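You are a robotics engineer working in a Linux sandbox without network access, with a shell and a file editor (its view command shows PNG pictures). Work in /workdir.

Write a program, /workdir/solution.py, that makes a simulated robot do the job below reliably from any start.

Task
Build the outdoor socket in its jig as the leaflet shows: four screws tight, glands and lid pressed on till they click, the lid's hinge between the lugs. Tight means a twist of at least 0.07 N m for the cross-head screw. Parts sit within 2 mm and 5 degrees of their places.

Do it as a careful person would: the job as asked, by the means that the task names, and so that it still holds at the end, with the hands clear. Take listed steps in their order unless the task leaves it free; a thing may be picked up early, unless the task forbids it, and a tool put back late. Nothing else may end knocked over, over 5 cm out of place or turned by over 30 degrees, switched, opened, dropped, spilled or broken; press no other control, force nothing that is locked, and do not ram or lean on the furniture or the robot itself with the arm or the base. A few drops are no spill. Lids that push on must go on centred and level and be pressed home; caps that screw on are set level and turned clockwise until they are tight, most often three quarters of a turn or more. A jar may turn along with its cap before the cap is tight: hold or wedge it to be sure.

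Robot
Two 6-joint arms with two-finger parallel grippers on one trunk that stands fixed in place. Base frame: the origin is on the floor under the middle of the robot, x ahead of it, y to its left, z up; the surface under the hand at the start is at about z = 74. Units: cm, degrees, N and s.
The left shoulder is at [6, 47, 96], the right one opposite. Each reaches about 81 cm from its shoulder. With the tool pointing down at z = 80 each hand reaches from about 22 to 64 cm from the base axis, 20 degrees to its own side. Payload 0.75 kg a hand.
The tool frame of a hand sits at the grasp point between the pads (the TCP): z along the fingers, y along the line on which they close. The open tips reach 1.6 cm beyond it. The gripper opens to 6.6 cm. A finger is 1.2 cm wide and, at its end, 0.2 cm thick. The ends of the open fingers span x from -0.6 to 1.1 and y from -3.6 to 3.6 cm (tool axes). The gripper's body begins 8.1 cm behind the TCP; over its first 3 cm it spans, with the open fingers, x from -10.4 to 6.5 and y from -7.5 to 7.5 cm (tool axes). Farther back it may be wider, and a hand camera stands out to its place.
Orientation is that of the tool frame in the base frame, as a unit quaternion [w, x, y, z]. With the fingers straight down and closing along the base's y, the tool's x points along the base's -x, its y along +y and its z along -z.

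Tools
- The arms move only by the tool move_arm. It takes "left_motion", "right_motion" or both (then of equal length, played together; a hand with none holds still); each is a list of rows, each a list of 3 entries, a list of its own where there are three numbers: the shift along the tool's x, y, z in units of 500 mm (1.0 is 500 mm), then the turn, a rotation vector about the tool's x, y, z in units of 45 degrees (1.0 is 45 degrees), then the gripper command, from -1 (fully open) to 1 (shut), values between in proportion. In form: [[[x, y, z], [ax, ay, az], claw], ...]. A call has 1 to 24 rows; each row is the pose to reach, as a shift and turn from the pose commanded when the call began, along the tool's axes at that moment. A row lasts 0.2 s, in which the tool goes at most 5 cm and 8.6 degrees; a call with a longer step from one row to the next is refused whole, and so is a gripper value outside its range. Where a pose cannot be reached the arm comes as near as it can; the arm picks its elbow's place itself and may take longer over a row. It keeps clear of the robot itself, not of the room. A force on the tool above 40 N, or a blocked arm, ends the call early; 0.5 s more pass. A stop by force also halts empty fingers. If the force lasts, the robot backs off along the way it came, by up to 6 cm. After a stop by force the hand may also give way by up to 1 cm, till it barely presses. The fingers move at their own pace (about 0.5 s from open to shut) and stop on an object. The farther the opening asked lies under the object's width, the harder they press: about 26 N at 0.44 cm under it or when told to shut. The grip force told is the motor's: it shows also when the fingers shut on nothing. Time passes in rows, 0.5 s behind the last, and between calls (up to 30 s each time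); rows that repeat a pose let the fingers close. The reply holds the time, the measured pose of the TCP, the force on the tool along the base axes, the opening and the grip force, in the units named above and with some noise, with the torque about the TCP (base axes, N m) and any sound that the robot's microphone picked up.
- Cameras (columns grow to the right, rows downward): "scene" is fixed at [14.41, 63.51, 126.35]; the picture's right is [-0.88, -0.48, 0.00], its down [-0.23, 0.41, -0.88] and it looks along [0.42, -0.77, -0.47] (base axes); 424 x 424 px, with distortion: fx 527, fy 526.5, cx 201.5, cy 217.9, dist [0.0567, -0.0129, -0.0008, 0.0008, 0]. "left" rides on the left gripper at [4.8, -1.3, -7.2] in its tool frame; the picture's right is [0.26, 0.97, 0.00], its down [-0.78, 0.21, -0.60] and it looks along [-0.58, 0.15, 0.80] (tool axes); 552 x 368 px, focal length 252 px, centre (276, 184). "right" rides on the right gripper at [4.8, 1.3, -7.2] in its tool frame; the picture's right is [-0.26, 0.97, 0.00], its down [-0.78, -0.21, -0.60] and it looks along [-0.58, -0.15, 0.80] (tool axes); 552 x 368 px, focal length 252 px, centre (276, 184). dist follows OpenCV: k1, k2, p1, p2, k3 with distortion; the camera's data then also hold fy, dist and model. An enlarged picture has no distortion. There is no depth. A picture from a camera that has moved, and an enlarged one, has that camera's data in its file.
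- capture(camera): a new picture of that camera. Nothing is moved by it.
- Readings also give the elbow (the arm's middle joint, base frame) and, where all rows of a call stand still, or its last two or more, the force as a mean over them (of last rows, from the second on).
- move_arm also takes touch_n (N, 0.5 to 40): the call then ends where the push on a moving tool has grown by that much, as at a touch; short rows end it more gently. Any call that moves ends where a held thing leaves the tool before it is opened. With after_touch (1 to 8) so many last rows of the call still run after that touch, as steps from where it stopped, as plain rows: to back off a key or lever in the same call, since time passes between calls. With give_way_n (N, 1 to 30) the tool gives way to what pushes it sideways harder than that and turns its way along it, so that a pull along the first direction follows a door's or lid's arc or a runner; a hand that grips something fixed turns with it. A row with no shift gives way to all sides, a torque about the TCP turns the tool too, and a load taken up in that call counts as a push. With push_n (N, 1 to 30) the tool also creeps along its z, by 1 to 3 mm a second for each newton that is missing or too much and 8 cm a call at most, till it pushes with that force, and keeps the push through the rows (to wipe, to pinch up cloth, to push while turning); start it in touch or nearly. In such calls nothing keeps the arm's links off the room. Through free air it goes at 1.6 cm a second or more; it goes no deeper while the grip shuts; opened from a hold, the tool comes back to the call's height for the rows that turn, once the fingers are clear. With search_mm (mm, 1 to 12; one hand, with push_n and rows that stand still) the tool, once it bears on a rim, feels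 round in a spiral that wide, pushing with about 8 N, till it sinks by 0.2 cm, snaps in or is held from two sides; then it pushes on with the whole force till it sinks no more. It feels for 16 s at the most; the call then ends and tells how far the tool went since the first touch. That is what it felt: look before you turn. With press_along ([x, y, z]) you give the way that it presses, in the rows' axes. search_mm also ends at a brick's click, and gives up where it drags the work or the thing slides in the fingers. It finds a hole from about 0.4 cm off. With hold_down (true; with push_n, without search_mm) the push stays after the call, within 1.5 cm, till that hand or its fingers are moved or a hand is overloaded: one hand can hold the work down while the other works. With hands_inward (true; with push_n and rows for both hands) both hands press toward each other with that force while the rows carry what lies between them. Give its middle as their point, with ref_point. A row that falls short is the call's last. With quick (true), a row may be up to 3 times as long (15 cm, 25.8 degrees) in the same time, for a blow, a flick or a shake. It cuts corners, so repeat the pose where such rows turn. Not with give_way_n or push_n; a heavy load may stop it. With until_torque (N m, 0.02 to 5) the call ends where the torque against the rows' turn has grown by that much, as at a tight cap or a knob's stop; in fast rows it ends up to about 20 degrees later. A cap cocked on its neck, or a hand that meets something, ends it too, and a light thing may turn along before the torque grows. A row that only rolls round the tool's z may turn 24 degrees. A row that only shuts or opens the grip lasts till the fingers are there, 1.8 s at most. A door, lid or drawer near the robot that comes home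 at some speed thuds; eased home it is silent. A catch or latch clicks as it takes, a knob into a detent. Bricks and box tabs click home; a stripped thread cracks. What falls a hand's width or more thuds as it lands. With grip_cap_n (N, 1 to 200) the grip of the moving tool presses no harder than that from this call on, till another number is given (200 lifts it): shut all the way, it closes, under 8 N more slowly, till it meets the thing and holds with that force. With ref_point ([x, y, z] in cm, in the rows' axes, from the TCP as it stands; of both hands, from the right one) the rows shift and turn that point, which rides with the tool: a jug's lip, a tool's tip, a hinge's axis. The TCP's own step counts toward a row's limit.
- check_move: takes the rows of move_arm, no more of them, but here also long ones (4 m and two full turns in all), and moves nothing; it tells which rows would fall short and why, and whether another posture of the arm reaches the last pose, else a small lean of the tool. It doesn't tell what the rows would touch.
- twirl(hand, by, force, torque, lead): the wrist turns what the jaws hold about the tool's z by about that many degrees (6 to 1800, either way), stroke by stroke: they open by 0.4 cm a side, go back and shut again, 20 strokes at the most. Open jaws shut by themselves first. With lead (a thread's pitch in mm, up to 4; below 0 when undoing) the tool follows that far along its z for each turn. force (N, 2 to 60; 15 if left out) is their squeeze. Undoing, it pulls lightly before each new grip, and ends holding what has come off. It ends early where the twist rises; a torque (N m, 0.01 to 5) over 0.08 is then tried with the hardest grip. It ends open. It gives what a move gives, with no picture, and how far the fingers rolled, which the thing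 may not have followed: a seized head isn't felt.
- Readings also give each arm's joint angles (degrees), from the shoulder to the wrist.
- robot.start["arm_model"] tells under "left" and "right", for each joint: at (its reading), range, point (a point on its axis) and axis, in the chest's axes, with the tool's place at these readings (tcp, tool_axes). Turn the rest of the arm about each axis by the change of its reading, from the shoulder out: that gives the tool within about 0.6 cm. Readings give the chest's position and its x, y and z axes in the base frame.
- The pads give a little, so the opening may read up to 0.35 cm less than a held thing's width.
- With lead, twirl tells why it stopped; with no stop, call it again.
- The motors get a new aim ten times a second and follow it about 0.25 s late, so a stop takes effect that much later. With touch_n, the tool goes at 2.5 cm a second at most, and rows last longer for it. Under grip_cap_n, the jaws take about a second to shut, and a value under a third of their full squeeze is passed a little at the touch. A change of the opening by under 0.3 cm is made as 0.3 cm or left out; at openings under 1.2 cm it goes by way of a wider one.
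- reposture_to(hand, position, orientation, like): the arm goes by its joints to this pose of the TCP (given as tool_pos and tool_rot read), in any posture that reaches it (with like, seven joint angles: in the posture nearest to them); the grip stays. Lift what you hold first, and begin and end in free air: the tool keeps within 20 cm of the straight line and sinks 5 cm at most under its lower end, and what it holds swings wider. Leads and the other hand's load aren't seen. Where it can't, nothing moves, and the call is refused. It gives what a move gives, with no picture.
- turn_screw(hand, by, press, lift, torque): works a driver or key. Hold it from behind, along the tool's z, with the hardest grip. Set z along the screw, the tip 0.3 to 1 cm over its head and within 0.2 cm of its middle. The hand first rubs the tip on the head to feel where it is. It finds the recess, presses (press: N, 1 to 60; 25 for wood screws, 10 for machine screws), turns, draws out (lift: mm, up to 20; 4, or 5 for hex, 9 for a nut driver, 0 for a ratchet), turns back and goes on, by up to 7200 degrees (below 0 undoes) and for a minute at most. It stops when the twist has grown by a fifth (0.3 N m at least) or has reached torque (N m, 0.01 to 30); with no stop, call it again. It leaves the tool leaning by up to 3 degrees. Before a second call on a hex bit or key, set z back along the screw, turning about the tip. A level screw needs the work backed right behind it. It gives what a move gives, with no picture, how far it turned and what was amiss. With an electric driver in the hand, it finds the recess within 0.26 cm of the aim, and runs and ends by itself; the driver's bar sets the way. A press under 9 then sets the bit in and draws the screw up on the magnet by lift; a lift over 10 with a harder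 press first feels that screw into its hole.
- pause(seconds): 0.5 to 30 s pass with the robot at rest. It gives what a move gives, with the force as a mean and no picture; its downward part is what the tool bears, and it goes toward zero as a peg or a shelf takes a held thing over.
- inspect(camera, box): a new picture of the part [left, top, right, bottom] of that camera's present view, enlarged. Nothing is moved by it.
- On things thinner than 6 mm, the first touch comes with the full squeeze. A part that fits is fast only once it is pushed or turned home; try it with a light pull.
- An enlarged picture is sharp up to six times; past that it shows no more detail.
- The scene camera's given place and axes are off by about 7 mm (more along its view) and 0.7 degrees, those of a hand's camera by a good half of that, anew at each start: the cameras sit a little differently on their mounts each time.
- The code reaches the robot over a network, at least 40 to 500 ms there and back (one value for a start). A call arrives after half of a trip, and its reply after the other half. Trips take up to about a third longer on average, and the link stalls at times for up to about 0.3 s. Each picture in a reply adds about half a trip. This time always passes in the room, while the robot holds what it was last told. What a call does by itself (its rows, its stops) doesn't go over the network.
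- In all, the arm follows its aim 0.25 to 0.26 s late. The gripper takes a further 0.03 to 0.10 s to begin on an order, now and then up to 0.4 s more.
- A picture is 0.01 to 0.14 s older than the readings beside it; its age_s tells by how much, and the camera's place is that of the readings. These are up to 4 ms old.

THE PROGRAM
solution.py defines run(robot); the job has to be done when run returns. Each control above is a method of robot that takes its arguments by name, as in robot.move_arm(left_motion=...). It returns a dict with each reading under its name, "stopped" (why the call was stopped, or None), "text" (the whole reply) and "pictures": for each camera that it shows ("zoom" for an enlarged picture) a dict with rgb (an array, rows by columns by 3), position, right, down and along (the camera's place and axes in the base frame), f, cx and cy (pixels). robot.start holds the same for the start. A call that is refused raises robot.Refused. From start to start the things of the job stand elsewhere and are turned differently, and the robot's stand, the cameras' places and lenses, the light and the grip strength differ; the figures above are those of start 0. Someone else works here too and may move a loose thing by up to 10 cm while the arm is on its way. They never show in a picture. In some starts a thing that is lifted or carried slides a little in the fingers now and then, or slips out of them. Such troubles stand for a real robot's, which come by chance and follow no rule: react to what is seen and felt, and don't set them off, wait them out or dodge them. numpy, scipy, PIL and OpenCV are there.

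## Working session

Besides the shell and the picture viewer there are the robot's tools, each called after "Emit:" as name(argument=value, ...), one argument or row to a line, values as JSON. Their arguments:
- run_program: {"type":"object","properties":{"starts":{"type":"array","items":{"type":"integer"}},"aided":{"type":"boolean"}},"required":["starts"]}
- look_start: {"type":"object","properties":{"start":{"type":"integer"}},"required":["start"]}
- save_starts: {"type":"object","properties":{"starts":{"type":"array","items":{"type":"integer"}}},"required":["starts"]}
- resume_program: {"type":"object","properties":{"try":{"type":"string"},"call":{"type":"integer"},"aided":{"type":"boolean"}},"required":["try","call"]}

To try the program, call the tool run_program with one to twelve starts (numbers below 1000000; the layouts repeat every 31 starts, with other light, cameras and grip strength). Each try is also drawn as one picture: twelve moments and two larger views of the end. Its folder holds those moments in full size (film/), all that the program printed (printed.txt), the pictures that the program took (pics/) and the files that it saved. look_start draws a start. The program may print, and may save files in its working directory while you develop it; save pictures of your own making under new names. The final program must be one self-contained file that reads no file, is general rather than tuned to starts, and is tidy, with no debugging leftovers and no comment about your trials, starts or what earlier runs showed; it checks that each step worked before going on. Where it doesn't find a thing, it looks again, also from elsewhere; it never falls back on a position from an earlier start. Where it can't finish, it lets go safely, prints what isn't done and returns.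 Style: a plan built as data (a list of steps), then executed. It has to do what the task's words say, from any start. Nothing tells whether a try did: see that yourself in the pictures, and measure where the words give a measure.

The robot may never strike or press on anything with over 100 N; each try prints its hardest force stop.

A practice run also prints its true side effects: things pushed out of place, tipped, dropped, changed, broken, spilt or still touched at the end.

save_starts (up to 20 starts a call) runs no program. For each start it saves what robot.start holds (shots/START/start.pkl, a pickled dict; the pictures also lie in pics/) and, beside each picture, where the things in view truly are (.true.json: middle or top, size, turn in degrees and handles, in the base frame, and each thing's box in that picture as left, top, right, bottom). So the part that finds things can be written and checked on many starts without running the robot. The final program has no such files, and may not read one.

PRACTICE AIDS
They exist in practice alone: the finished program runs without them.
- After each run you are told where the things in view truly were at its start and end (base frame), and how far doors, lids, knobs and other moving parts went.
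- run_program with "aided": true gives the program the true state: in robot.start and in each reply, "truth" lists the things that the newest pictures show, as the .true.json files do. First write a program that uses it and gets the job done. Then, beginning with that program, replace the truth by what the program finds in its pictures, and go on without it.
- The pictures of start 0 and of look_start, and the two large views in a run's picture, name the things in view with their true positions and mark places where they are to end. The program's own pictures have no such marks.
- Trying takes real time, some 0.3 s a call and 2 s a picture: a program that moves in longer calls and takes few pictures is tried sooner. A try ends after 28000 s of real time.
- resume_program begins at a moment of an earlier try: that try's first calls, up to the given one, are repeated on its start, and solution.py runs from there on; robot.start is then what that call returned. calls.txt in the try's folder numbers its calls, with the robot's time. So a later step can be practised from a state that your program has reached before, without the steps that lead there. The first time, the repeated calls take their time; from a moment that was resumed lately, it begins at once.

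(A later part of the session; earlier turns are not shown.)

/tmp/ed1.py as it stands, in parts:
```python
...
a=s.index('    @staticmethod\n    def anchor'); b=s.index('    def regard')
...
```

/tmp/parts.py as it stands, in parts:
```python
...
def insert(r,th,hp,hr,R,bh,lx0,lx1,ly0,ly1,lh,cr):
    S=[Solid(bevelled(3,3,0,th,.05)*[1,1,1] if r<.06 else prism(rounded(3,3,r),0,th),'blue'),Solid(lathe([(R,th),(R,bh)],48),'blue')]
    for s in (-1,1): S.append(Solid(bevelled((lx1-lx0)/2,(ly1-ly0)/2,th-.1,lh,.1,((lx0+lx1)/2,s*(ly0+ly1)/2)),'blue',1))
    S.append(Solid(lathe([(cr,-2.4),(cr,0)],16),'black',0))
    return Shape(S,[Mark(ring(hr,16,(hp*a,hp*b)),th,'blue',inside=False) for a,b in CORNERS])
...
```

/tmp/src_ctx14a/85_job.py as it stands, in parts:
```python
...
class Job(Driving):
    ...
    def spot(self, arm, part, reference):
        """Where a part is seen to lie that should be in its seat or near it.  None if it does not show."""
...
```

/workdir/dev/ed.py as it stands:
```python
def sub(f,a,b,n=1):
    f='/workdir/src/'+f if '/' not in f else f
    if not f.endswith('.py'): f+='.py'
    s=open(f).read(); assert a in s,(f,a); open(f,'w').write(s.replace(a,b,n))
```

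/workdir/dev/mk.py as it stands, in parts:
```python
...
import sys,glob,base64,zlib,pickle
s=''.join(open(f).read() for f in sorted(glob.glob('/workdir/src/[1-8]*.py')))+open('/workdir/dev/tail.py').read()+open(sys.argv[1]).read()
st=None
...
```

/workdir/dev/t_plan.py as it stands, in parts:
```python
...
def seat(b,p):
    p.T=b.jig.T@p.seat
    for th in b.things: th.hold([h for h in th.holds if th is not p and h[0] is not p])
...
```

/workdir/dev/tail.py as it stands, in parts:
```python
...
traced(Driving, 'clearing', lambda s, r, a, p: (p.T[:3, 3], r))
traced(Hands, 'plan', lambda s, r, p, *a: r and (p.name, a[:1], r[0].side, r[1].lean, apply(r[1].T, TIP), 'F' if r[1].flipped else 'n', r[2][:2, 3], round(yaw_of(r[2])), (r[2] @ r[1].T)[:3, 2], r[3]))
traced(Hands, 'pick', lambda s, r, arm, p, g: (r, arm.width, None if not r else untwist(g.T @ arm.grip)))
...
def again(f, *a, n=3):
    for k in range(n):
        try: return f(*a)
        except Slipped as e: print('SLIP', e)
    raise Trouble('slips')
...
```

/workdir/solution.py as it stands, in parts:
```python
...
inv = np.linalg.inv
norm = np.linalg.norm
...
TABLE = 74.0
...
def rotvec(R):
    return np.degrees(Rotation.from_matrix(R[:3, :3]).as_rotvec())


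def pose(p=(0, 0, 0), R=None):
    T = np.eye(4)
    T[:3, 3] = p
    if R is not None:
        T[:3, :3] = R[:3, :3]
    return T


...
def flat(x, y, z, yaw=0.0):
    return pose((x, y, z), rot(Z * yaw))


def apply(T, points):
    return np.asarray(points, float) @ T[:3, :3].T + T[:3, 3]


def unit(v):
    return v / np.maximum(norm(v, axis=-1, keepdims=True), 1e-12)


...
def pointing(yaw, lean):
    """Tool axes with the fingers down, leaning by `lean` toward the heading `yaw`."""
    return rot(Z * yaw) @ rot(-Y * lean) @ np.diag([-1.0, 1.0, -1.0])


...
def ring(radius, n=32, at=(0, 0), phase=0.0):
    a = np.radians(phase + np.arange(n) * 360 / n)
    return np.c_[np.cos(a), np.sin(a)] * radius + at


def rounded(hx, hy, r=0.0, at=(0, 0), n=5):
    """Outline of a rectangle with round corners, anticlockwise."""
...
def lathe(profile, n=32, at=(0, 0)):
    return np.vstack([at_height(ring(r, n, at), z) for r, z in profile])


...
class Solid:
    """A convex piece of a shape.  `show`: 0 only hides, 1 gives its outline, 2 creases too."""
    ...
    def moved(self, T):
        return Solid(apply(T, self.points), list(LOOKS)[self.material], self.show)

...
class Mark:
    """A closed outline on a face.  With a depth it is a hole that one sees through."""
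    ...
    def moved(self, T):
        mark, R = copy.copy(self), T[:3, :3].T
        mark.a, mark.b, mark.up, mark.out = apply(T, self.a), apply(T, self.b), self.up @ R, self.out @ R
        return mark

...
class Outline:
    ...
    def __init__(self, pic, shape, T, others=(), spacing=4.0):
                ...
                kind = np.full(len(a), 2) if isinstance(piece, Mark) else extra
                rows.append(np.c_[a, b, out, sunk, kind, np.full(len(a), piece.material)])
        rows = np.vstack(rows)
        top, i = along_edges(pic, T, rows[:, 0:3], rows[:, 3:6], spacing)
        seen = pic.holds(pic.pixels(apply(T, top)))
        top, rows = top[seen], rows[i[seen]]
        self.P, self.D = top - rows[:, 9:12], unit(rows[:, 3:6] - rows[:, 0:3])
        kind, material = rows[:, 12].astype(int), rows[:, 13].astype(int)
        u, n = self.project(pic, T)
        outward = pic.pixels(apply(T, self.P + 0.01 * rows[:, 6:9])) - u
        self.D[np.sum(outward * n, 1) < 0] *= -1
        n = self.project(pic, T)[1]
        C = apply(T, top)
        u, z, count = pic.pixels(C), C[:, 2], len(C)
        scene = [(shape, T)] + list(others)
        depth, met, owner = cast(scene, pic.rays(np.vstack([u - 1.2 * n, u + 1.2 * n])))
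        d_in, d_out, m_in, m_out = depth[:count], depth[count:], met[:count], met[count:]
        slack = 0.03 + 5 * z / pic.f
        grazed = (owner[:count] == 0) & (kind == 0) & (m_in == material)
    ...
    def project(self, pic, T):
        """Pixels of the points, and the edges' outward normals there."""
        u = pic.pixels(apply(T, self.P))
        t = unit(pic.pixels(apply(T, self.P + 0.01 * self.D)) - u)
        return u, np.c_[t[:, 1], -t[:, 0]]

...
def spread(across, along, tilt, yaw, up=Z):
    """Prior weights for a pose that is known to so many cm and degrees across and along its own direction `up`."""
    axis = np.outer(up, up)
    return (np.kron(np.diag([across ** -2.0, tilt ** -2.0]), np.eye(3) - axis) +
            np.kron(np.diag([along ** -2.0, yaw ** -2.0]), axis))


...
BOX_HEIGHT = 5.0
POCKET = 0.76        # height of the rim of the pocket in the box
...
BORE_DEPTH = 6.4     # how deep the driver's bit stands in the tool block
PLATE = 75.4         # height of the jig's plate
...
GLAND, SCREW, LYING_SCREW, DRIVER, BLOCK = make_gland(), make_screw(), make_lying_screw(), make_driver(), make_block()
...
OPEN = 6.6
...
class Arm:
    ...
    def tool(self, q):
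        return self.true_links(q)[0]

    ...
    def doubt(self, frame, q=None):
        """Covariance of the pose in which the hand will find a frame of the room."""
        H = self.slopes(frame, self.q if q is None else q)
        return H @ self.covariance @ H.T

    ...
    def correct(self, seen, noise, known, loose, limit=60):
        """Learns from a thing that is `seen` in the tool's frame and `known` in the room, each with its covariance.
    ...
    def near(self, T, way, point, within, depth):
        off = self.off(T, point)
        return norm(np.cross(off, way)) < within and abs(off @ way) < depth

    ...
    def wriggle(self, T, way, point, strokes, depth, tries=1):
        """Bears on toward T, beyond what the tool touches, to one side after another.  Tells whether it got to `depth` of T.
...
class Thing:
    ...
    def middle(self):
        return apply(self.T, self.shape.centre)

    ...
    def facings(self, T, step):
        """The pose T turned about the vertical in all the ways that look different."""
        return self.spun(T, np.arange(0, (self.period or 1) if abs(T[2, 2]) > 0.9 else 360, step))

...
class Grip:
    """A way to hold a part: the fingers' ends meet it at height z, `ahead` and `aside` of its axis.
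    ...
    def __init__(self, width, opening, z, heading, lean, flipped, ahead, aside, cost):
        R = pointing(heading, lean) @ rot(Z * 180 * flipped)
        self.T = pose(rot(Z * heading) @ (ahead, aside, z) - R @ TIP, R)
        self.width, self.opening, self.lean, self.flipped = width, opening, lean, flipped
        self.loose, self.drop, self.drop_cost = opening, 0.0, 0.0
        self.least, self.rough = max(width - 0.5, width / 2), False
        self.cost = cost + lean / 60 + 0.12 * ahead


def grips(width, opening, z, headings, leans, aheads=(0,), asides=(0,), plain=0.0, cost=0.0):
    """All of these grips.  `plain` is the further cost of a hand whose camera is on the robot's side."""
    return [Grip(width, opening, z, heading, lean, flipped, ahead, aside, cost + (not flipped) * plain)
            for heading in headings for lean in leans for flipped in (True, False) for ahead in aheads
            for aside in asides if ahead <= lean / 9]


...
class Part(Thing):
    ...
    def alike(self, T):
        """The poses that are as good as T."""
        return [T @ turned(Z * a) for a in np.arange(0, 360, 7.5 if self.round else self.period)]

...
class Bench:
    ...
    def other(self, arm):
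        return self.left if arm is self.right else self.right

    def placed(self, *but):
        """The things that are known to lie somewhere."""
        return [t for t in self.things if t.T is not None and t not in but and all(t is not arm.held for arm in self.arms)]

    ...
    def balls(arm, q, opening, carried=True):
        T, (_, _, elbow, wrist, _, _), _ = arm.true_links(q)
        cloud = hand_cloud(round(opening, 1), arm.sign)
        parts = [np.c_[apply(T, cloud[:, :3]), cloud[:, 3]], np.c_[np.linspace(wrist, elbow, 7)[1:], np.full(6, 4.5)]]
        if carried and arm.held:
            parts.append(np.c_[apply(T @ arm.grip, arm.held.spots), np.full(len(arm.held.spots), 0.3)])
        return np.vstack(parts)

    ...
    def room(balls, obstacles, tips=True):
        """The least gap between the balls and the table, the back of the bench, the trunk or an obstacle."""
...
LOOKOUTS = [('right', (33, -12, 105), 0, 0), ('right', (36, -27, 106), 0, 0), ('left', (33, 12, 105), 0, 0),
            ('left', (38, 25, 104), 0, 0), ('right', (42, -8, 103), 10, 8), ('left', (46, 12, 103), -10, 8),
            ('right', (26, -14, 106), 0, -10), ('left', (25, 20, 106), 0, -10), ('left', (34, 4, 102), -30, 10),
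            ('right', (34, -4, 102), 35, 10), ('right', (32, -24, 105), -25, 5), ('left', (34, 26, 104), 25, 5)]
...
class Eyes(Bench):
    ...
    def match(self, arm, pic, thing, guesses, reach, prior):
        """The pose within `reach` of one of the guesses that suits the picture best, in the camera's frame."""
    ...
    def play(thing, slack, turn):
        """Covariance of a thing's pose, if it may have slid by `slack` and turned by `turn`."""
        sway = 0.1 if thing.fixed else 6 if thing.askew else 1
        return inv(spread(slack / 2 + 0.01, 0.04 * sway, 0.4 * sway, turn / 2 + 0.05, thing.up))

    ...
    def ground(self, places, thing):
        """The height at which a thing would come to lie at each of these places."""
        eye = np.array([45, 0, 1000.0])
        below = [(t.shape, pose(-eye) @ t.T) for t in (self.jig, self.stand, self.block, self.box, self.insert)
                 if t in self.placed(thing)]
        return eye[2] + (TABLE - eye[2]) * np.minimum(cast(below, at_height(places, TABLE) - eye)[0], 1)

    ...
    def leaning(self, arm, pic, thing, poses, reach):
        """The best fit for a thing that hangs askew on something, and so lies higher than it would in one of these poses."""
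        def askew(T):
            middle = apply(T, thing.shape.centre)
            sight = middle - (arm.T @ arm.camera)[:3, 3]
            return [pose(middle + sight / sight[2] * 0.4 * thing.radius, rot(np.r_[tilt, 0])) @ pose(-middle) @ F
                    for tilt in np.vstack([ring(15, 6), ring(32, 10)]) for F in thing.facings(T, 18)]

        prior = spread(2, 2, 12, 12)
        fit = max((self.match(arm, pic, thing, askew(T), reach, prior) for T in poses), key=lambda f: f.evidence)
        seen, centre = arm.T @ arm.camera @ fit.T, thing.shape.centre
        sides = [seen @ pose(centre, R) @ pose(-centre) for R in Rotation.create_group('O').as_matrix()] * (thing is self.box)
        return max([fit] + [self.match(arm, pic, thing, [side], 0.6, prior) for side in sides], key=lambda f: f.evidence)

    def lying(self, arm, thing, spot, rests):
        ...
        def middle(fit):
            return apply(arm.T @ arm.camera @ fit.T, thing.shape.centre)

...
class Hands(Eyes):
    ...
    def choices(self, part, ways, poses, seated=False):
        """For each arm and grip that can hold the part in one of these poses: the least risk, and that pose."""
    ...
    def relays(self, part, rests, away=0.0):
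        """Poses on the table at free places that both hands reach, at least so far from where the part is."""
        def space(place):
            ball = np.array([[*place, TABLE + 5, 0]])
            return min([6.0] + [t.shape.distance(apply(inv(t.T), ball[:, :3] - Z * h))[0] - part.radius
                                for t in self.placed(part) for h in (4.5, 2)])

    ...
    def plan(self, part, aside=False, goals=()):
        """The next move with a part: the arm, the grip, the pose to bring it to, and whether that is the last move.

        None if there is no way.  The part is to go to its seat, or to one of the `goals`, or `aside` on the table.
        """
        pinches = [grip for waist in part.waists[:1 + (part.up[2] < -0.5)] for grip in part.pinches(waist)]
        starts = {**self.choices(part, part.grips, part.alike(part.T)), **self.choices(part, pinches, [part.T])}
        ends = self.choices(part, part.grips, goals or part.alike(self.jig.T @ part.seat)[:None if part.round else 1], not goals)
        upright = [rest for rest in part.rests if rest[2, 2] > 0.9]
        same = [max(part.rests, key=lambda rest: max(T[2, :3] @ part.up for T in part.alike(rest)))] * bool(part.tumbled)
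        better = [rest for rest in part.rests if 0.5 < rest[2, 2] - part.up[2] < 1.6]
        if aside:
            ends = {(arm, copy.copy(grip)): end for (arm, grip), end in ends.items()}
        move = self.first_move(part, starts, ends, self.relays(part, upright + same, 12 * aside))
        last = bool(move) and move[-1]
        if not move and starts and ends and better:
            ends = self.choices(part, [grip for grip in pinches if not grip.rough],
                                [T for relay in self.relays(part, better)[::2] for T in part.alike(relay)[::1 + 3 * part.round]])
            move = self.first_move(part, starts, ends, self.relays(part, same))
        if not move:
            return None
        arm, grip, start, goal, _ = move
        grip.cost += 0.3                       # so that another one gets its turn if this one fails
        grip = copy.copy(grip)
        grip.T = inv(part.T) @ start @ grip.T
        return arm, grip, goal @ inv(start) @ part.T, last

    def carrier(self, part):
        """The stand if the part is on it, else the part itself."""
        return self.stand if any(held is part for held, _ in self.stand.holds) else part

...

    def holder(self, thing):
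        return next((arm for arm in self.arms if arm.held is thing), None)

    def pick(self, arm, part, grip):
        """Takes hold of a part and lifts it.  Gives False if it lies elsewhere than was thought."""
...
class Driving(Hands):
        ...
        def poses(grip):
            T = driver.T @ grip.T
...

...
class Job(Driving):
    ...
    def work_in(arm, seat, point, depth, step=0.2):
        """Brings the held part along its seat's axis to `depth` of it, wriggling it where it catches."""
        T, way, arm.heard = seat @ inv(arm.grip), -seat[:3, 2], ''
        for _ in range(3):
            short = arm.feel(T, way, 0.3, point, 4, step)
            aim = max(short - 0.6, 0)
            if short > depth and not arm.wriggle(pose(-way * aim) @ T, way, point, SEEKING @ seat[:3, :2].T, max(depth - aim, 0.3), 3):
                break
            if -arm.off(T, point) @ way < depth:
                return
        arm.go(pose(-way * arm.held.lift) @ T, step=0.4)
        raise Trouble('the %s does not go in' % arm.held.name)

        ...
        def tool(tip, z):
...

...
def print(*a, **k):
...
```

```bash
cd /workdir && cat > dev/clean.py <<'E'
import glob,ast,re,collections
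s=''.join(l for f in sorted(glob.glob('/workdir/src/*.py')) for l in open(f) if not l.rstrip().endswith('# DEV'))
open('/workdir/solution.py','w').write(s)
t=ast.parse(s); words=collections.Counter(re.findall(r'\w+',s))
for n in ast.walk(t):
    if isinstance(n,(ast.FunctionDef,ast.ClassDef)) and words[n.name]<2 and n.name!='run': print('unused def',n.name)
    if isinstance(n,ast.FunctionDef):
        st={x.id for x in ast.walk(n) if isinstance(x,ast.Name) and isinstance(x.ctx,ast.Store)}|{a.arg for a in n.args.args}
        ld={x.id for x in ast.walk(n) if isinstance(x,ast.Name) and isinstance(x.ctx,ast.Load)}
        if st-ld-{'_','self'}: print('unused in',n.name,st-ld-{'_','self'})
st={x.attr for x in ast.walk(t) if isinstance(x,ast.Attribute) and isinstance(x.ctx,ast.Store)}
ld={x.attr for x in ast.walk(t) if isinstance(x,ast.Attribute) and isinstance(x.ctx,ast.Load)}
print('attrs never read',st-ld)
top={x.id for n in t.body if isinstance(n,ast.Assign) for x in ast.walk(n) if isinstance(x,ast.Name) and isinstance(x.ctx,ast.Store)}
print('globals never read',[g for g in top if words[g]<2])
print(len(s.split('\n')),'lines; over 120:',sum(len(l)>120 for l in s.split('\n')),'prints',s.count('print('))
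E
python3 dev/clean.py; awk 'length>120 && !/# DEV/ {print FILENAME":"FNR": "$0}' src/*.py | sed 's/^src\///'
```

```text
unused in slopes {'u'}
attrs never read {'lean'}
globals never read []
2471 lines; over 120: 61 prints 3
40_parts.py:40:     marks += [Mark(np.vstack(mouth), BOX_HEIGHT, 'hole')] + [Mark(rounded(*r), POCKET, 'plain') for r in ((2.0, 1.11), (1.74, 0.82))]
40_parts.py:85:                   Solid(prism(flange, 0, 0.37), 'white', 1), Solid(lathe([(0.84, -1.0), (0.96, -0.88), (0.96, 0)], 24), 'white', 1)],
40_parts.py:128:         root = [(x, s * (opening / 2 + y), z) for x, z in ((-2.7, -4.3), (2.9, -3.7), (2.9, -4.8), (2.1, -6.8), (-2.1, -6.8))
50_arm.py:112:         """Joint angles near q for a tool pose; the hand leans a little about its fingers' ends if it must.  None if that fails."""
50_arm.py:119:             found = least_squares(lambda p: np.r_[miss(p), 0.002 * (p - q)], np.clip(q, low + 0.01, high - 0.01), bounds=(low, high)).x
50_arm.py:123:         """Joint angles for tool poses that lie near each other, all with the wrist bent the same way; None if there are none."""
50_arm.py:213:         """Whether the robot lets the arm along a path, which it is told most closely where the wrist is nearly straight."""
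50_arm.py:274:         """Goes straight to a pose.  A load can make the arm trail so far that it counts as blocked: it then goes on slower."""
50_arm.py:293:             stopped = self.follow(lead + [q + back * k for k in (1, 0.65, 0.35, 0.15, 0)], learn=max(0.8 / (1 + attempt / 2), 0.3), rest=2)
50_arm.py:305:         """Goes on along `way` to T and `beyond`, in steps, till it meets that force.  Gives how far short of T it is."""
50_arm.py:318:         """Bears on toward T, beyond what the tool touches, to one side after another.  Tells whether it got to `depth` of T.
60_cell.py:115:     `waists` are heights on its axis about which it may be pinched from any side; the second serves when it is upside down.
60_cell.py:152:                 grip = Grip(widths[k], min(widths[k] + 1.2, OPEN), z, 15 * k, lean, flipped, ahead, (sides[k][0] - sides[k][1]) / 2, 1)
60_cell.py:158:                 grip.cost += 4 * max(widths[k] - self.span, 0) + self.chance.uniform(0, 0.5)    # so that others get their turn
60_cell.py:172:     balls += [(x, y, z, 1.0) for x, z in ((-6, -8.9), (-7.9, -8.9), (-9.7, -8.9), (-10.6, -10.6), (-10, -12.8), (-7, -12.8))
60_cell.py:189:         self.driver.pad, self.driver.focus, self.driver.lift = 0.4, DRIVER.points[DRIVER.points[:, 2] < 12], BORE_DEPTH + 1
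60_cell.py:197:                         grips(6.0, OPEN, 4.3, sides, (29, 33, 36, 40), (0.8, 1.2), plain=0.6, cost=0.5), (3.8, 1.2), gap=0.1)
60_cell.py:208:         self.insert = Part('insert', INSERT, TABLE + 2.9, 'blue', 360, [0 * X, 71 * X, -71 * X, 71 * Y, -71 * Y, 180 * X],
60_cell.py:213:         head = [g for z, cost in ((-0.4, 0), (-0.3, 0.8)) for g in grips(0.9, 1.6, z, (0,), LEANS[1:], cost=cost) if not g.flipped]
60_cell.py:239:         return [t for t in self.things if t.T is not None and t not in but and all(t is not arm.held for arm in self.arms)]
60_cell.py:309:         for way in [-T[:3, 2], *unit(np.array([w for w in itertools.product((0, -1, 1), (0, -1, 1), (1, 0)) if any(w)]))]:
60_cell.py:340:         if norm(np.linspace(arm.T, arm.tool(way[0]), 6)[1:, :3, 3] - other.T[:3, 3], axis=1).min() < 32 and not other.held:
70_eyes.py:9: STARES = [(23, True), (35, True), (10, True), (0, False), (15, False), (30, False)]    # the hand's lean, and its being flipped
70_eyes.py:10: CONTRASTS = {'white': ('slate', 'brown', 'blue'), 'blue': ('slate', 'brown', 'white', 'steel'), 'dark': ('white',), 'brown': ()}
70_eyes.py:209:             fit = self.match(arm, close, thing, thing.facings(T, 10), 1.0, inv(3 * arm.doubt(T) + inv(spread(3, 3, 1, 10))))
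70_eyes.py:222:         """The best fit for a thing that hangs askew on something, and so lies higher than it would in one of these poses."""
70_eyes.py:232:         sides = [seen @ pose(centre, R) @ pose(-centre) for R in Rotation.create_group('O').as_matrix()] * (thing is self.box)
70_eyes.py:233:         return max([fit] + [self.match(arm, pic, thing, [side], 0.6, prior) for side in sides], key=lambda f: f.evidence)
70_eyes.py:236:         """Looks how a thing lies near a spot.  Gives the best fit, and which of these rests it is in, unless it is askew."""
70_eyes.py:268:             twin = any(t.shape is thing.shape and norm(t.middle - middle(fit)) < 0.7 * thing.radius for t in self.placed())
70_eyes.py:278:             height = min(TABLE, *self.ground(thing.middle[None, :2], thing), key=lambda z: abs(z + rest[2, 3] - seen[2, 3]))
70_eyes.py:298:         """Looks over the bench from one place after another, first where they were last, till all of these things are found."""
70_eyes.py:304:         views += [(getattr(self, side), pose(position, pointing(heading, lean))) for side, position, heading, lean in LOOKOUTS]
70_eyes.py:328:         found = arm.correct(seen, inv(fit.info), flat(*(arm.T @ seen)[:2, 3], PLATE), self.play(self.jig, 40, 0), np.inf)
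80_hands.py:11:         """How awkward it is for an arm to hold a part at T, coming from above or along the seat's axis; inf if it cannot."""
80_hands.py:15:         drop, lift, opening = (T[:3, 2] * grip.drop, T[:3, 2] * part.lift, grip.loose) if seated else (0, Z * 3, grip.opening)
80_hands.py:53:             if space(place) > 1.5 and norm(part.T[:2, 3] - place) > away and all(norm(np.subtract(place, p)) > 5 for p in best):
80_hands.py:59:         """The arm, the grip, the poses between which to move the part, and whether that is one of the ends and no relay."""
80_hands.py:71:         best = min(((risk + ends[key][0], *key, T, ends[key][1], True) for key, (risk, T) in starts.items() if key in ends),
80_hands.py:89:         ends = self.choices(part, part.grips, goals or part.alike(self.jig.T @ part.seat)[:None if part.round else 1], not goals)
80_hands.py:91:         same = [max(part.rests, key=lambda rest: max(T[2, :3] @ part.up for T in part.alike(rest)))] * bool(part.tumbled)
80_hands.py:99:                                 [T for relay in self.relays(part, better)[::2] for T in part.alike(relay)[::1 + 3 * part.round]])
80_hands.py:141:         if norm(moved[:3]) > 2.5 or norm(moved[3:]) > 20 or self.risk(arm, part, grip, part.T, self.placed(part)) == np.inf:
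80_hands.py:206:         for rests in (part.rests, [part.resting(0 * X)]):      # a screw may have to be stood on its tip and left to topple
83_driver.py:18:         return min(min(3.0, (arm.leeway(q) - 2) / 4, (abs(q[4]) - 15) / 8, self.room(self.balls(arm, q, opening, False), obstacles))
83_driver.py:60:         """The driver's pose with its bit at that point in which the arm has most room, also after a stroke; and that room."""
83_driver.py:78:         """Whether the bit gets behind a part to push it by that shift, and it soon has a margin to all things on its way."""
83_driver.py:98:         probes = [(heading, grip) for heading in range(-90, 91, 15) for grip in grips(0, OPEN, 0, (heading,), (22, 36, 48))]
85_job.py:4: SEEKING = np.vstack([[0, 0], ring(0.18, 5)[[0, 2, 4, 1, 3]], ring(0.35, 7)[[0, 3, 6, 2, 5, 1, 4]]])    # strokes across a hole
85_job.py:34:         """Gets a part into a hand that can take it to its seat or a goal; gives the arm, grip and pose.  Or puts it aside."""
85_job.py:64:         """Puts aside what keeps the hands from a part or its seat, or else rakes the part out to where they reach it."""
85_job.py:73:         if self.carrier(part) is not part or not self.choices(part, part.grips, part.alike(self.jig.T @ part.seat), True):
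85_job.py:82:         """Unless the arm is known well in that posture, corrects it from one nearby where the held part hides little of the jig."""
85_job.py:89:         views = [pose(shift) @ arm.tool(goal) for shift in itertools.product((-8, -4, -2, 0, 2, 4), range(-8, 9, 4), (0, 3, 7))]
85_job.py:98:         """Makes sure that the held part has not turned so far in the fingers that the hand would meet something at pose T."""
85_job.py:116:             if arm.near(T, way, point, within * 1.2 + attempt ** 2 / 100, 0.25) and norm(rotvec(arm.T @ inv(T))) < 1.2 + attempt / 5:
85_job.py:173:         """Brings a part to its seat, seats it in its own way and makes sure of it.  The jig is then known by the big ones too."""
85_job.py:187:             if short > depth and not arm.wriggle(pose(-way * aim) @ T, way, point, SEEKING @ seat[:3, :2].T, max(depth - aim, 0.3), 3):
85_job.py:229:         """How far the strip is turned from its seat if it lies in the box, as it must if it shows nowhere; else None."""
85_job.py:261:         """Gets the strip into its pocket.  If it has come to lie in the box the wrong way, it is first tipped out again."""
85_job.py:331:         """A screw pivots easily between the fingers: its tip is only rubbed from side to side, and lifted to go ahead or back."""
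```

```bash
cd /workdir && export OMP_NUM_THREADS=1 OPENBLAS_NUM_THREADS=1 && cp solution.py /tmp/before_wrap.py && python3 - <<'E'
import sys; sys.path.insert(0,'dev')
from ed import sub
f='30_vision'
sub(f,'''        u, n = self.project(pic, T)
        C = apply(T, self.P)
''','''        _, n = self.project(pic, T)
        C = apply(T, self.P)
''')
f='40_parts'
sub(f,"""    marks += [Mark(np.vstack(mouth), BOX_HEIGHT, 'hole')] + [Mark(rounded(*r), POCKET, 'plain') for r in ((2.0, 1.11), (1.74, 0.82))]
""","""    marks += [Mark(np.vstack(mouth), BOX_HEIGHT, 'hole')]
    marks += [Mark(rounded(*r), POCKET, 'plain') for r in ((2.0, 1.11), (1.74, 0.82))]
""")
sub(f,"'white', 1), Solid(lathe([(0.84, -1.0)","'white', 1),\n                  Solid(lathe([(0.84, -1.0)")
sub(f,"""        root = [(x, s * (opening / 2 + y), z) for x, z in ((-2.7,""","""        root = [(x, s * (opening / 2 + y), z)
                for x, z in ((-2.7,""")
sub(f,"""(-2.1, -6.8))
                for y in (0.6, 2.7)]""","""(-2.1, -6.8)) for y in (0.6, 2.7)]""")
f='50_arm'
sub(f,"""Joint angles near q for a tool pose; the hand leans a little about its fingers' ends if it must.  None if that fails.""","""Joint angles near q for a tool pose, or None.  The hand leans a little about its fingers' ends if it must.""")
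sub(f,"0.002 * (p - q)], np.clip(q,","0.002 * (p - q)],\n                                  np.clip(q,")
sub(f,"Joint angles for tool poses that lie near each other, all with the wrist bent the same way; None if there are none.","Joint angles for tool poses that lie near each other, all with the wrist bent the same way, or None.")
sub(f,"Whether the robot lets the arm along a path, which it is told most closely where the wrist is nearly straight.","Whether the robot lets the arm along a path.  It is asked most closely where the wrist is nearly straight.")
sub(f,"Goes straight to a pose.  A load can make the arm trail so far that it counts as blocked: it then goes on slower.","Goes straight to a pose; more slowly where a load makes the arm trail so far that it counts as blocked.")
sub(f,"0.15, 0)], learn=max(","0.15, 0)],\n                                  learn=max(")
sub(f,"Goes on along `way` to T and `beyond`, in steps, till it meets that force.  Gives how far short of T it is.","Steps along `way` to T and `beyond` till it meets that force.  Gives how far short of T it is.")
sub(f,"""Bears on toward T, beyond what the tool touches, to one side after another.  Tells whether it got to `depth` of T.

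        With several `tries` for a stroke, each is aimed farther by what friction has held the tool back.
""","""Bears on toward T, beyond what the tool touches, to one side after another.

        With several `tries` for a stroke, each is aimed farther by what friction has held the tool back.
        Tells whether it got to `depth` of T.
""")
f='60_cell'
sub(f,"`waists` are heights on its axis about which it may be pinched from any side; the second serves when it is upside down.","`waists` are heights on its axis about which it may be pinched from any side, the second when it is upside down.")
sub(f,"""                grip = Grip(widths[k], min(widths[k] + 1.2, OPEN), z, 15 * k, lean, flipped, ahead, (sides[k][0] - sides[k][1]) / 2, 1)
""","""                aside = (sides[k][0] - sides[k][1]) / 2
                grip = Grip(widths[k], min(widths[k] + 1.2, OPEN), z, 15 * k, lean, flipped, ahead, aside, 1)
""")
sub(f,"""                grip.cost += 4 * max(widths[k] - self.span, 0) + self.chance.uniform(0, 0.5)    # so that others get their turn
""","""                grip.cost += 4 * max(widths[k] - self.span, 0)
                grip.cost += self.chance.uniform(0, 0.5)       # so that others get their turn
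""")
sub(f,"""    balls += [(x, y, z, 1.0) for x, z in ((-6, -8.9), (-7.9, -8.9), (-9.7, -8.9), (-10.6, -10.6), (-10, -12.8), (-7, -12.8))
""","""    balls += [(x, y, z, 1.0)
              for x, z in ((-6, -8.9), (-7.9, -8.9), (-9.7, -8.9), (-10.6, -10.6), (-10, -12.8), (-7, -12.8))
""")
sub(f,"""        self.driver.pad, self.driver.focus, self.driver.lift = 0.4, DRIVER.points[DRIVER.points[:, 2] < 12], BORE_DEPTH + 1
""","""        self.driver.pad, self.driver.lift = 0.4, BORE_DEPTH + 1
        self.driver.focus = DRIVER.points[DRIVER.points[:, 2] < 12]
""")
sub(f,"plain=0.6, cost=0.5), (3.8, 1.2), gap=0.1)","plain=0.6, cost=0.5),\n                        (3.8, 1.2), gap=0.1)")
sub(f,"""'blue', 360, [0 * X, 71 * X, -71 * X, 71 * Y, -71 * Y, 180 * X],
                           pose(Z * (BOX_HEIGHT + 0.2)), 4.8,""","""'blue', 360,
                           [0 * X, 71 * X, -71 * X, 71 * Y, -71 * Y, 180 * X], pose(Z * (BOX_HEIGHT + 0.2)), 4.8,""")
sub(f,"(-0.3, 0.8)) for g in grips(0.9,","(-0.3, 0.8))\n                for g in grips(0.9,")
sub(f,"return [t for t in self.things if t.T is not None and t not in but and all(t is not arm.held for arm in self.arms)]","return [t for t in self.things if t.T is not None and t not in but and not self.holder(t)]")
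sub(f,'''    def placed(self, *but):''','''    def holder(self, thing):
        return next((arm for arm in self.arms if arm.held is thing), None)

    def placed(self, *but):''')
sub('80_hands','''    def holder(self, thing):
        return next((arm for arm in self.arms if arm.held is thing), None)

''','')
sub(f,"""        for way in [-T[:3, 2], *unit(np.array([w for w in itertools.product((0, -1, 1), (0, -1, 1), (1, 0)) if any(w)]))]:
""","""        compass = unit(np.array([w for w in itertools.product((0, -1, 1), (0, -1, 1), (1, 0)) if any(w)]))
        for way in [-T[:3, 2], *compass]:
""")
sub(f,"""        if norm(np.linspace(arm.T, arm.tool(way[0]), 6)[1:, :3, 3] - other.T[:3, 3], axis=1).min() < 32 and not other.held:
""","""        passed = np.linspace(arm.T, arm.tool(way[0]), 6)[1:, :3, 3]
        if norm(passed - other.T[:3, 3], axis=1).min() < 32 and not other.held:
""")
f='70_eyes'
sub(f,"""STARES = [(23, True), (35, True), (10, True), (0, False), (15, False), (30, False)]    # the hand's lean, and its being flipped
""","""# How a hand is held to look at one spot: its lean, and its being flipped.
STARES = [(23, True), (35, True), (10, True), (0, False), (15, False), (30, False)]
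# The materials against which a thing of each colour still stands out.
""")
sub(f,"'steel'), 'dark': ('white',)","'steel'),\n             'dark': ('white',)")
sub(f,"""            fit = self.match(arm, close, thing, thing.facings(T, 10), 1.0, inv(3 * arm.doubt(T) + inv(spread(3, 3, 1, 10))))
""","""            prior = inv(3 * arm.doubt(T) + inv(spread(3, 3, 1, 10)))
            fit = self.match(arm, close, thing, thing.facings(T, 10), 1.0, prior)
""")
sub(f,"The best fit for a thing that hangs askew on something, and so lies higher than it would in one of these poses.","The best fit for a thing that hangs askew on something, and so lies higher than in one of these poses.")
sub(f,"""        seen, centre = arm.T @ arm.camera @ fit.T, thing.shape.centre
        sides = [seen @ pose(centre, R) @ pose(-centre) for R in Rotation.create_group('O').as_matrix()] * (thing is self.box)
        return max([fit] + [self.match(arm, pic, thing, [side], 0.6, prior) for side in sides], key=lambda f: f.evidence)
""","""        if thing is not self.box:
            return fit
        seen, centre = arm.T @ arm.camera @ fit.T, thing.shape.centre          # its outline is nearly that of a cube
        sides = [seen @ pose(centre, R) @ pose(-centre) for R in Rotation.create_group('O').as_matrix()]
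        return max([fit, *(self.match(arm, pic, thing, [T], 0.6, prior) for T in sides)], key=lambda f: f.evidence)
""")
sub(f,"Looks how a thing lies near a spot.  Gives the best fit, and which of these rests it is in, unless it is askew.","Looks how a thing lies near a spot.  Gives the best fit, and its rest among these unless it is askew.")
sub(f,"< 0.7 * thing.radius for t in self.placed())","< 0.7 * thing.radius\n                       for t in self.placed())")
sub(f,"""            height = min(TABLE, *self.ground(thing.middle[None, :2], thing), key=lambda z: abs(z + rest[2, 3] - seen[2, 3]))
""","""            floors = TABLE, *self.ground(thing.middle[None, :2], thing)
            height = min(floors, key=lambda z: abs(z + rest[2, 3] - seen[2, 3]))
""")
sub(f,"Looks over the bench from one place after another, first where they were last, till all of these things are found.","Looks for these things from one place after another, first where they were last, till all are found.")
sub(f,"pointing(heading, lean))) for side, position, heading, lean in LOOKOUTS]","pointing(heading, lean)))\n                  for side, position, heading, lean in LOOKOUTS]")
sub(f,"""        found = arm.correct(seen, inv(fit.info), flat(*(arm.T @ seen)[:2, 3], PLATE), self.play(self.jig, 40, 0), np.inf)
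""","""        square = flat(*(arm.T @ seen)[:2, 3], PLATE)
        found = arm.correct(seen, inv(fit.info), square, self.play(self.jig, 40, 0), np.inf)
""")
f='80_hands'
sub(f,"How awkward it is for an arm to hold a part at T, coming from above or along the seat's axis; inf if it cannot.","How awkward it is to hold a part at T, coming from above or along the seat's axis; inf if the arm cannot.")
sub(f,"""        drop, lift, opening = (T[:3, 2] * grip.drop, T[:3, 2] * part.lift, grip.loose) if seated else (0, Z * 3, grip.opening)
""","""        drop, lift = (T[:3, 2] * grip.drop, T[:3, 2] * part.lift) if seated else (0, Z * 3)
        opening = grip.loose if seated else grip.opening
""")
sub(f,"""            if space(place) > 1.5 and norm(part.T[:2, 3] - place) > away and all(norm(np.subtract(place, p)) > 5 for p in best):
""","""            apart = norm(part.T[:2, 3] - place) > away and all(norm(np.subtract(place, p)) > 5 for p in best)
            if apart and space(place) > 1.5:
""")
sub(f,"The arm, the grip, the poses between which to move the part, and whether that is one of the ends and no relay.","The arm, the grip, the poses between which to move the part, and whether that is an end and no relay.")
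sub(f,"""True) for key, (risk, T) in starts.items() if key in ends),
                   key=""","""True)
                    for key, (risk, T) in starts.items() if key in ends), key=""")
sub(f,"""        ends = self.choices(part, part.grips, goals or part.alike(self.jig.T @ part.seat)[:None if part.round else 1], not goals)
""","""        seats = part.alike(self.jig.T @ part.seat)[:None if part.round else 1]
        ends = self.choices(part, part.grips, goals or seats, not goals)
""")
sub(f,"""        same = [max(part.rests, key=lambda rest: max(T[2, :3] @ part.up for T in part.alike(rest)))] * bool(part.tumbled)
""","""        present = max(part.rests, key=lambda rest: max(T[2, :3] @ part.up for T in part.alike(rest)))
        same = [present] if part.tumbled else []
""")
sub(f,"""            ends = self.choices(part, [grip for grip in pinches if not grip.rough],
                                [T for relay in self.relays(part, better)[::2] for T in part.alike(relay)[::1 + 3 * part.round]])
""","""            poses = [T for relay in self.relays(part, better)[::2] for T in part.alike(relay)[::1 + 3 * part.round]]
            ends = self.choices(part, [grip for grip in pinches if not grip.rough], poses)
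""")
sub(f,"""        if norm(moved[:3]) > 2.5 or norm(moved[3:]) > 20 or self.risk(arm, part, grip, part.T, self.placed(part)) == np.inf:
""","""        risk = self.risk(arm, part, grip, part.T, self.placed(part))
        if norm(moved[:3]) > 2.5 or norm(moved[3:]) > 20 or risk == np.inf:
""")
sub(f,"      # a screw may have to be stood on its tip and left to topple","      # a screw may have to be stood on its tip")
f='83_driver'
sub(f,"""(abs(q[4]) - 15) / 8, self.room(self.balls(arm, q, opening, False), obstacles))
                   for q in way)""","""(abs(q[4]) - 15) / 8,
                       self.room(self.balls(arm, q, opening, False), obstacles)) for q in way)""")
sub(f,"The driver's pose with its bit at that point in which the arm has most room, also after a stroke; and that room.","The driver's pose on that point in which the arm has most room, also after a stroke; and that room.")
sub(f,"Whether the bit gets behind a part to push it by that shift, and it soon has a margin to all things on its way.","Whether the bit gets behind a part to push it by that shift, and it soon has a margin to all things.")
sub(f,"range(-90, 91, 15) for grip in grips(0,","range(-90, 91, 15)\n                  for grip in grips(0,")
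f='85_job'
sub(f,"""SEEKING = np.vstack([[0, 0], ring(0.18, 5)[[0, 2, 4, 1, 3]], ring(0.35, 7)[[0, 3, 6, 2, 5, 1, 4]]])    # strokes across a hole
""","""# Strokes to and fro across a hole.
SEEKING = np.vstack([[0, 0], ring(0.18, 5)[[0, 2, 4, 1, 3]], ring(0.35, 7)[[0, 3, 6, 2, 5, 1, 4]]])
""")
sub(f,'''"""Gets a part into a hand that can take it to its seat or a goal; gives the arm, grip and pose.  Or puts it aside."""''','''"""Gets a part into a hand that can take it to its seat or a goal, or else puts it `aside`.

        Gives the arm, the grip and the pose to bring it to.
        """''')
sub(f,"Puts aside what keeps the hands from a part or its seat, or else rakes the part out to where they reach it.","Puts aside what keeps the hands from a part or its seat, or else rakes the part out of its corner.")
sub(f,"""        if self.carrier(part) is not part or not self.choices(part, part.grips, part.alike(self.jig.T @ part.seat), True):
""","""        seats = part.alike(self.jig.T @ part.seat)
        if self.carrier(part) is not part or not self.choices(part, part.grips, seats, True):
""")
sub(f,"Unless the arm is known well in that posture, corrects it from one nearby where the held part hides little of the jig.","Unless the arm is known well in that posture, corrects it from one nearby in which the jig shows well.")
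sub(f,"""        views = [pose(shift) @ arm.tool(goal) for shift in itertools.product((-8, -4, -2, 0, 2, 4), range(-8, 9, 4), (0, 3, 7))]
""","""        shifts = itertools.product((-8, -4, -2, 0, 2, 4), range(-8, 9, 4), (0, 3, 7))
        views = [pose(shift) @ arm.tool(goal) for shift in shifts]
""")
sub(f,"Makes sure that the held part has not turned so far in the fingers that the hand would meet something at pose T.","Makes sure that the held part has not turned so far in the fingers that the hand would meet something at T.")
sub(f,"""            if arm.near(T, way, point, within * 1.2 + attempt ** 2 / 100, 0.25) and norm(rotvec(arm.T @ inv(T))) < 1.2 + attempt / 5:
""","""            square = norm(rotvec(arm.T @ inv(T))) < 1.2 + attempt / 5
            if square and arm.near(T, way, point, within * 1.2 + attempt ** 2 / 100, 0.25):
""")
sub(f,"Brings a part to its seat, seats it in its own way and makes sure of it.  The jig is then known by the big ones too.","Brings a part, seats it in its own way and makes sure of it.  The jig is then known by the big ones too.")
sub(f,"""            if short > depth and not arm.wriggle(pose(-way * aim) @ T, way, point, SEEKING @ seat[:3, :2].T, max(depth - aim, 0.3), 3):
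""","""            if short > depth and not arm.wriggle(pose(-way * aim) @ T, way, point, strokes, max(depth - aim, 0.3), 3):
""")
sub(f,"""        T, way, arm.heard = seat @ inv(arm.grip), -seat[:3, 2], ''
""","""        T, way, strokes, arm.heard = seat @ inv(arm.grip), -seat[:3, 2], SEEKING @ seat[:3, :2].T, ''
""")
sub(f,"How far the strip is turned from its seat if it lies in the box, as it must if it shows nowhere; else None.","How far the strip is turned from its seat if it is in the box, as it is if it shows nowhere; else None.")
sub(f,"Gets the strip into its pocket.  If it has come to lie in the box the wrong way, it is first tipped out again.","Gets the strip into its pocket.  If it has come to lie in the box the wrong way, it is first tipped out.")
sub(f,"A screw pivots easily between the fingers: its tip is only rubbed from side to side, and lifted to go ahead or back.","A screw pivots easily in the fingers: its tip is only rubbed sideways, and lifted to go ahead or back.")
sub('60_cell',"self.width, self.opening, self.lean, self.flipped = width, opening, lean, flipped","self.width, self.opening, self.flipped = width, opening, flipped")
sub('/workdir/dev/tail.py',"r[0].side, r[1].lean, ","r[0].side, round(math.degrees(math.acos(-(r[2] @ r[1].T)[2, 2]))), ")
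E
python3 dev/clean.py; awk 'length>120 && !/# DEV/ {print FILENAME":"FNR": "$0}' src/*.py | sed 's/^src\///'
```

```text
attrs never read set()
globals never read []
2507 lines; over 120: 1 prints 3
85_job.py:104:         """Makes sure that the held part has not turned so far in the fingers that the hand would meet something at T."""
```

```bash
cd /workdir && export OMP_NUM_THREADS=1 OPENBLAS_NUM_THREADS=1 && python3 - <<'E'
import sys; sys.path.insert(0,'dev')
from ed import sub
sub('85_job',"Makes sure that the held part has not turned so far in the fingers that the hand would meet something at T.","Makes sure that the held part has not turned so far in the grip that the hand would meet something at T.")
E
python3 dev/clean.py && python3 -c "
import solution" && grep -n "#" solution.py | grep -v "# -----" | cut -c1-150; grep -n "open(\|pickle\|truth\|DEV" solution.py
```

```text
attrs never read set()
globals never read []
2507 lines; over 120: 0 prints 3
23:BACK = 70.5          # the hands keep before this line, behind which the leaflet stands
24:TRUNK = (18.5, 83.5)  # how far the robot's own body comes forward, and up
101:# Where two materials meet, the one that comes first here tells the edge's look:
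102:# weights of log red, green and blue that give a higher sum on its side.
477:HOLE = 2.29          # the screw holes lie this far off both axes
479:POCKET = 0.76        # height of the rim of the pocket in the box
480:FLANGE = 5.6         # height of the insert's flange over the plate
481:GLAND_HEIGHT = 1.92  # of the gland holes' middle in the box
482:BORE_DEPTH = 6.4     # how deep the driver's bit stands in the tool block
483:PLATE = 75.4         # height of the jig's plate
484:GLAND_PLACES = [(2.05, y, 0) for y in (-3.5, 3.72)]                  # on the stand
628:TIP = np.array([0.375, 0, 1.6])          # between the fingers' ends, in the tool's frame
630:# Joints: heading, upper arm's pitch, elbow's bend, forearm's roll, wrist's pitch, wrist's roll.
633:MARGINS = np.array([1, 1, 3, 2, 1, 2])                       # how much room to its limits each needs
635:FRICTION = np.array([0.35, 0.72, 0.5, 0.15, 0.2, 0.25])      # half of each joint's dead band
636:SAG = np.array([0, 0.65, -0.25, 0, 0.35, 0])                 # where each rests, from its aim
637:STIFFNESS = np.array([125.0, 440, 390, 100, 200, 60])        # N cm per degree
638:# How far the readings may be off: for each joint, for the shoulder's place, and for what is left over at the tool.
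672:    # ---- kinematics
776:    # ---- errors of the readings
817:    # ---- moves
973:SURE = 0.62      # share of its outline that a thing must show
1090:        self.misfit = (0.2, 0.25, 3.0)         # how far it may seem off its seat: across, in height and turned
1091:        self.span = 6.0                        # a pinch wider than this is a poor hold
1128:                grip.cost += self.chance.uniform(0, 0.5)       # so that others get their turn
1346:# Where a hand goes to look over the bench: side, TCP, heading and lean.
1351:# How a hand is held to look at one spot: its lean, and its being flipped.
1353:# The materials against which a thing of each colour still stands out.
1451:        if not thing.period:                   # screws and holes are too small to show their distance but roughly
1578:        seen, centre = arm.T @ arm.camera @ fit.T, thing.shape.centre          # its outline is nearly that of a cube
1796:        grip.cost += 0.3                       # so that another one gets its turn if this one fails
1896:        for rests in (part.rests, [part.resting(0 * X)]):      # a screw may have to be stood on its tip
1934:        driver.put(driver.T @ turned(Z * 180 * (driver.T[0, 0] < 0)))      # its two sides look much alike
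2044:# Strokes to and fro across a hole.
2046:# Places along the foot of the terminal strip where it may be pushed, each with the direction that it faces.
2191:        if fit.score < enough and part in self.screws:         # it may have stuck higher up in its hole
```

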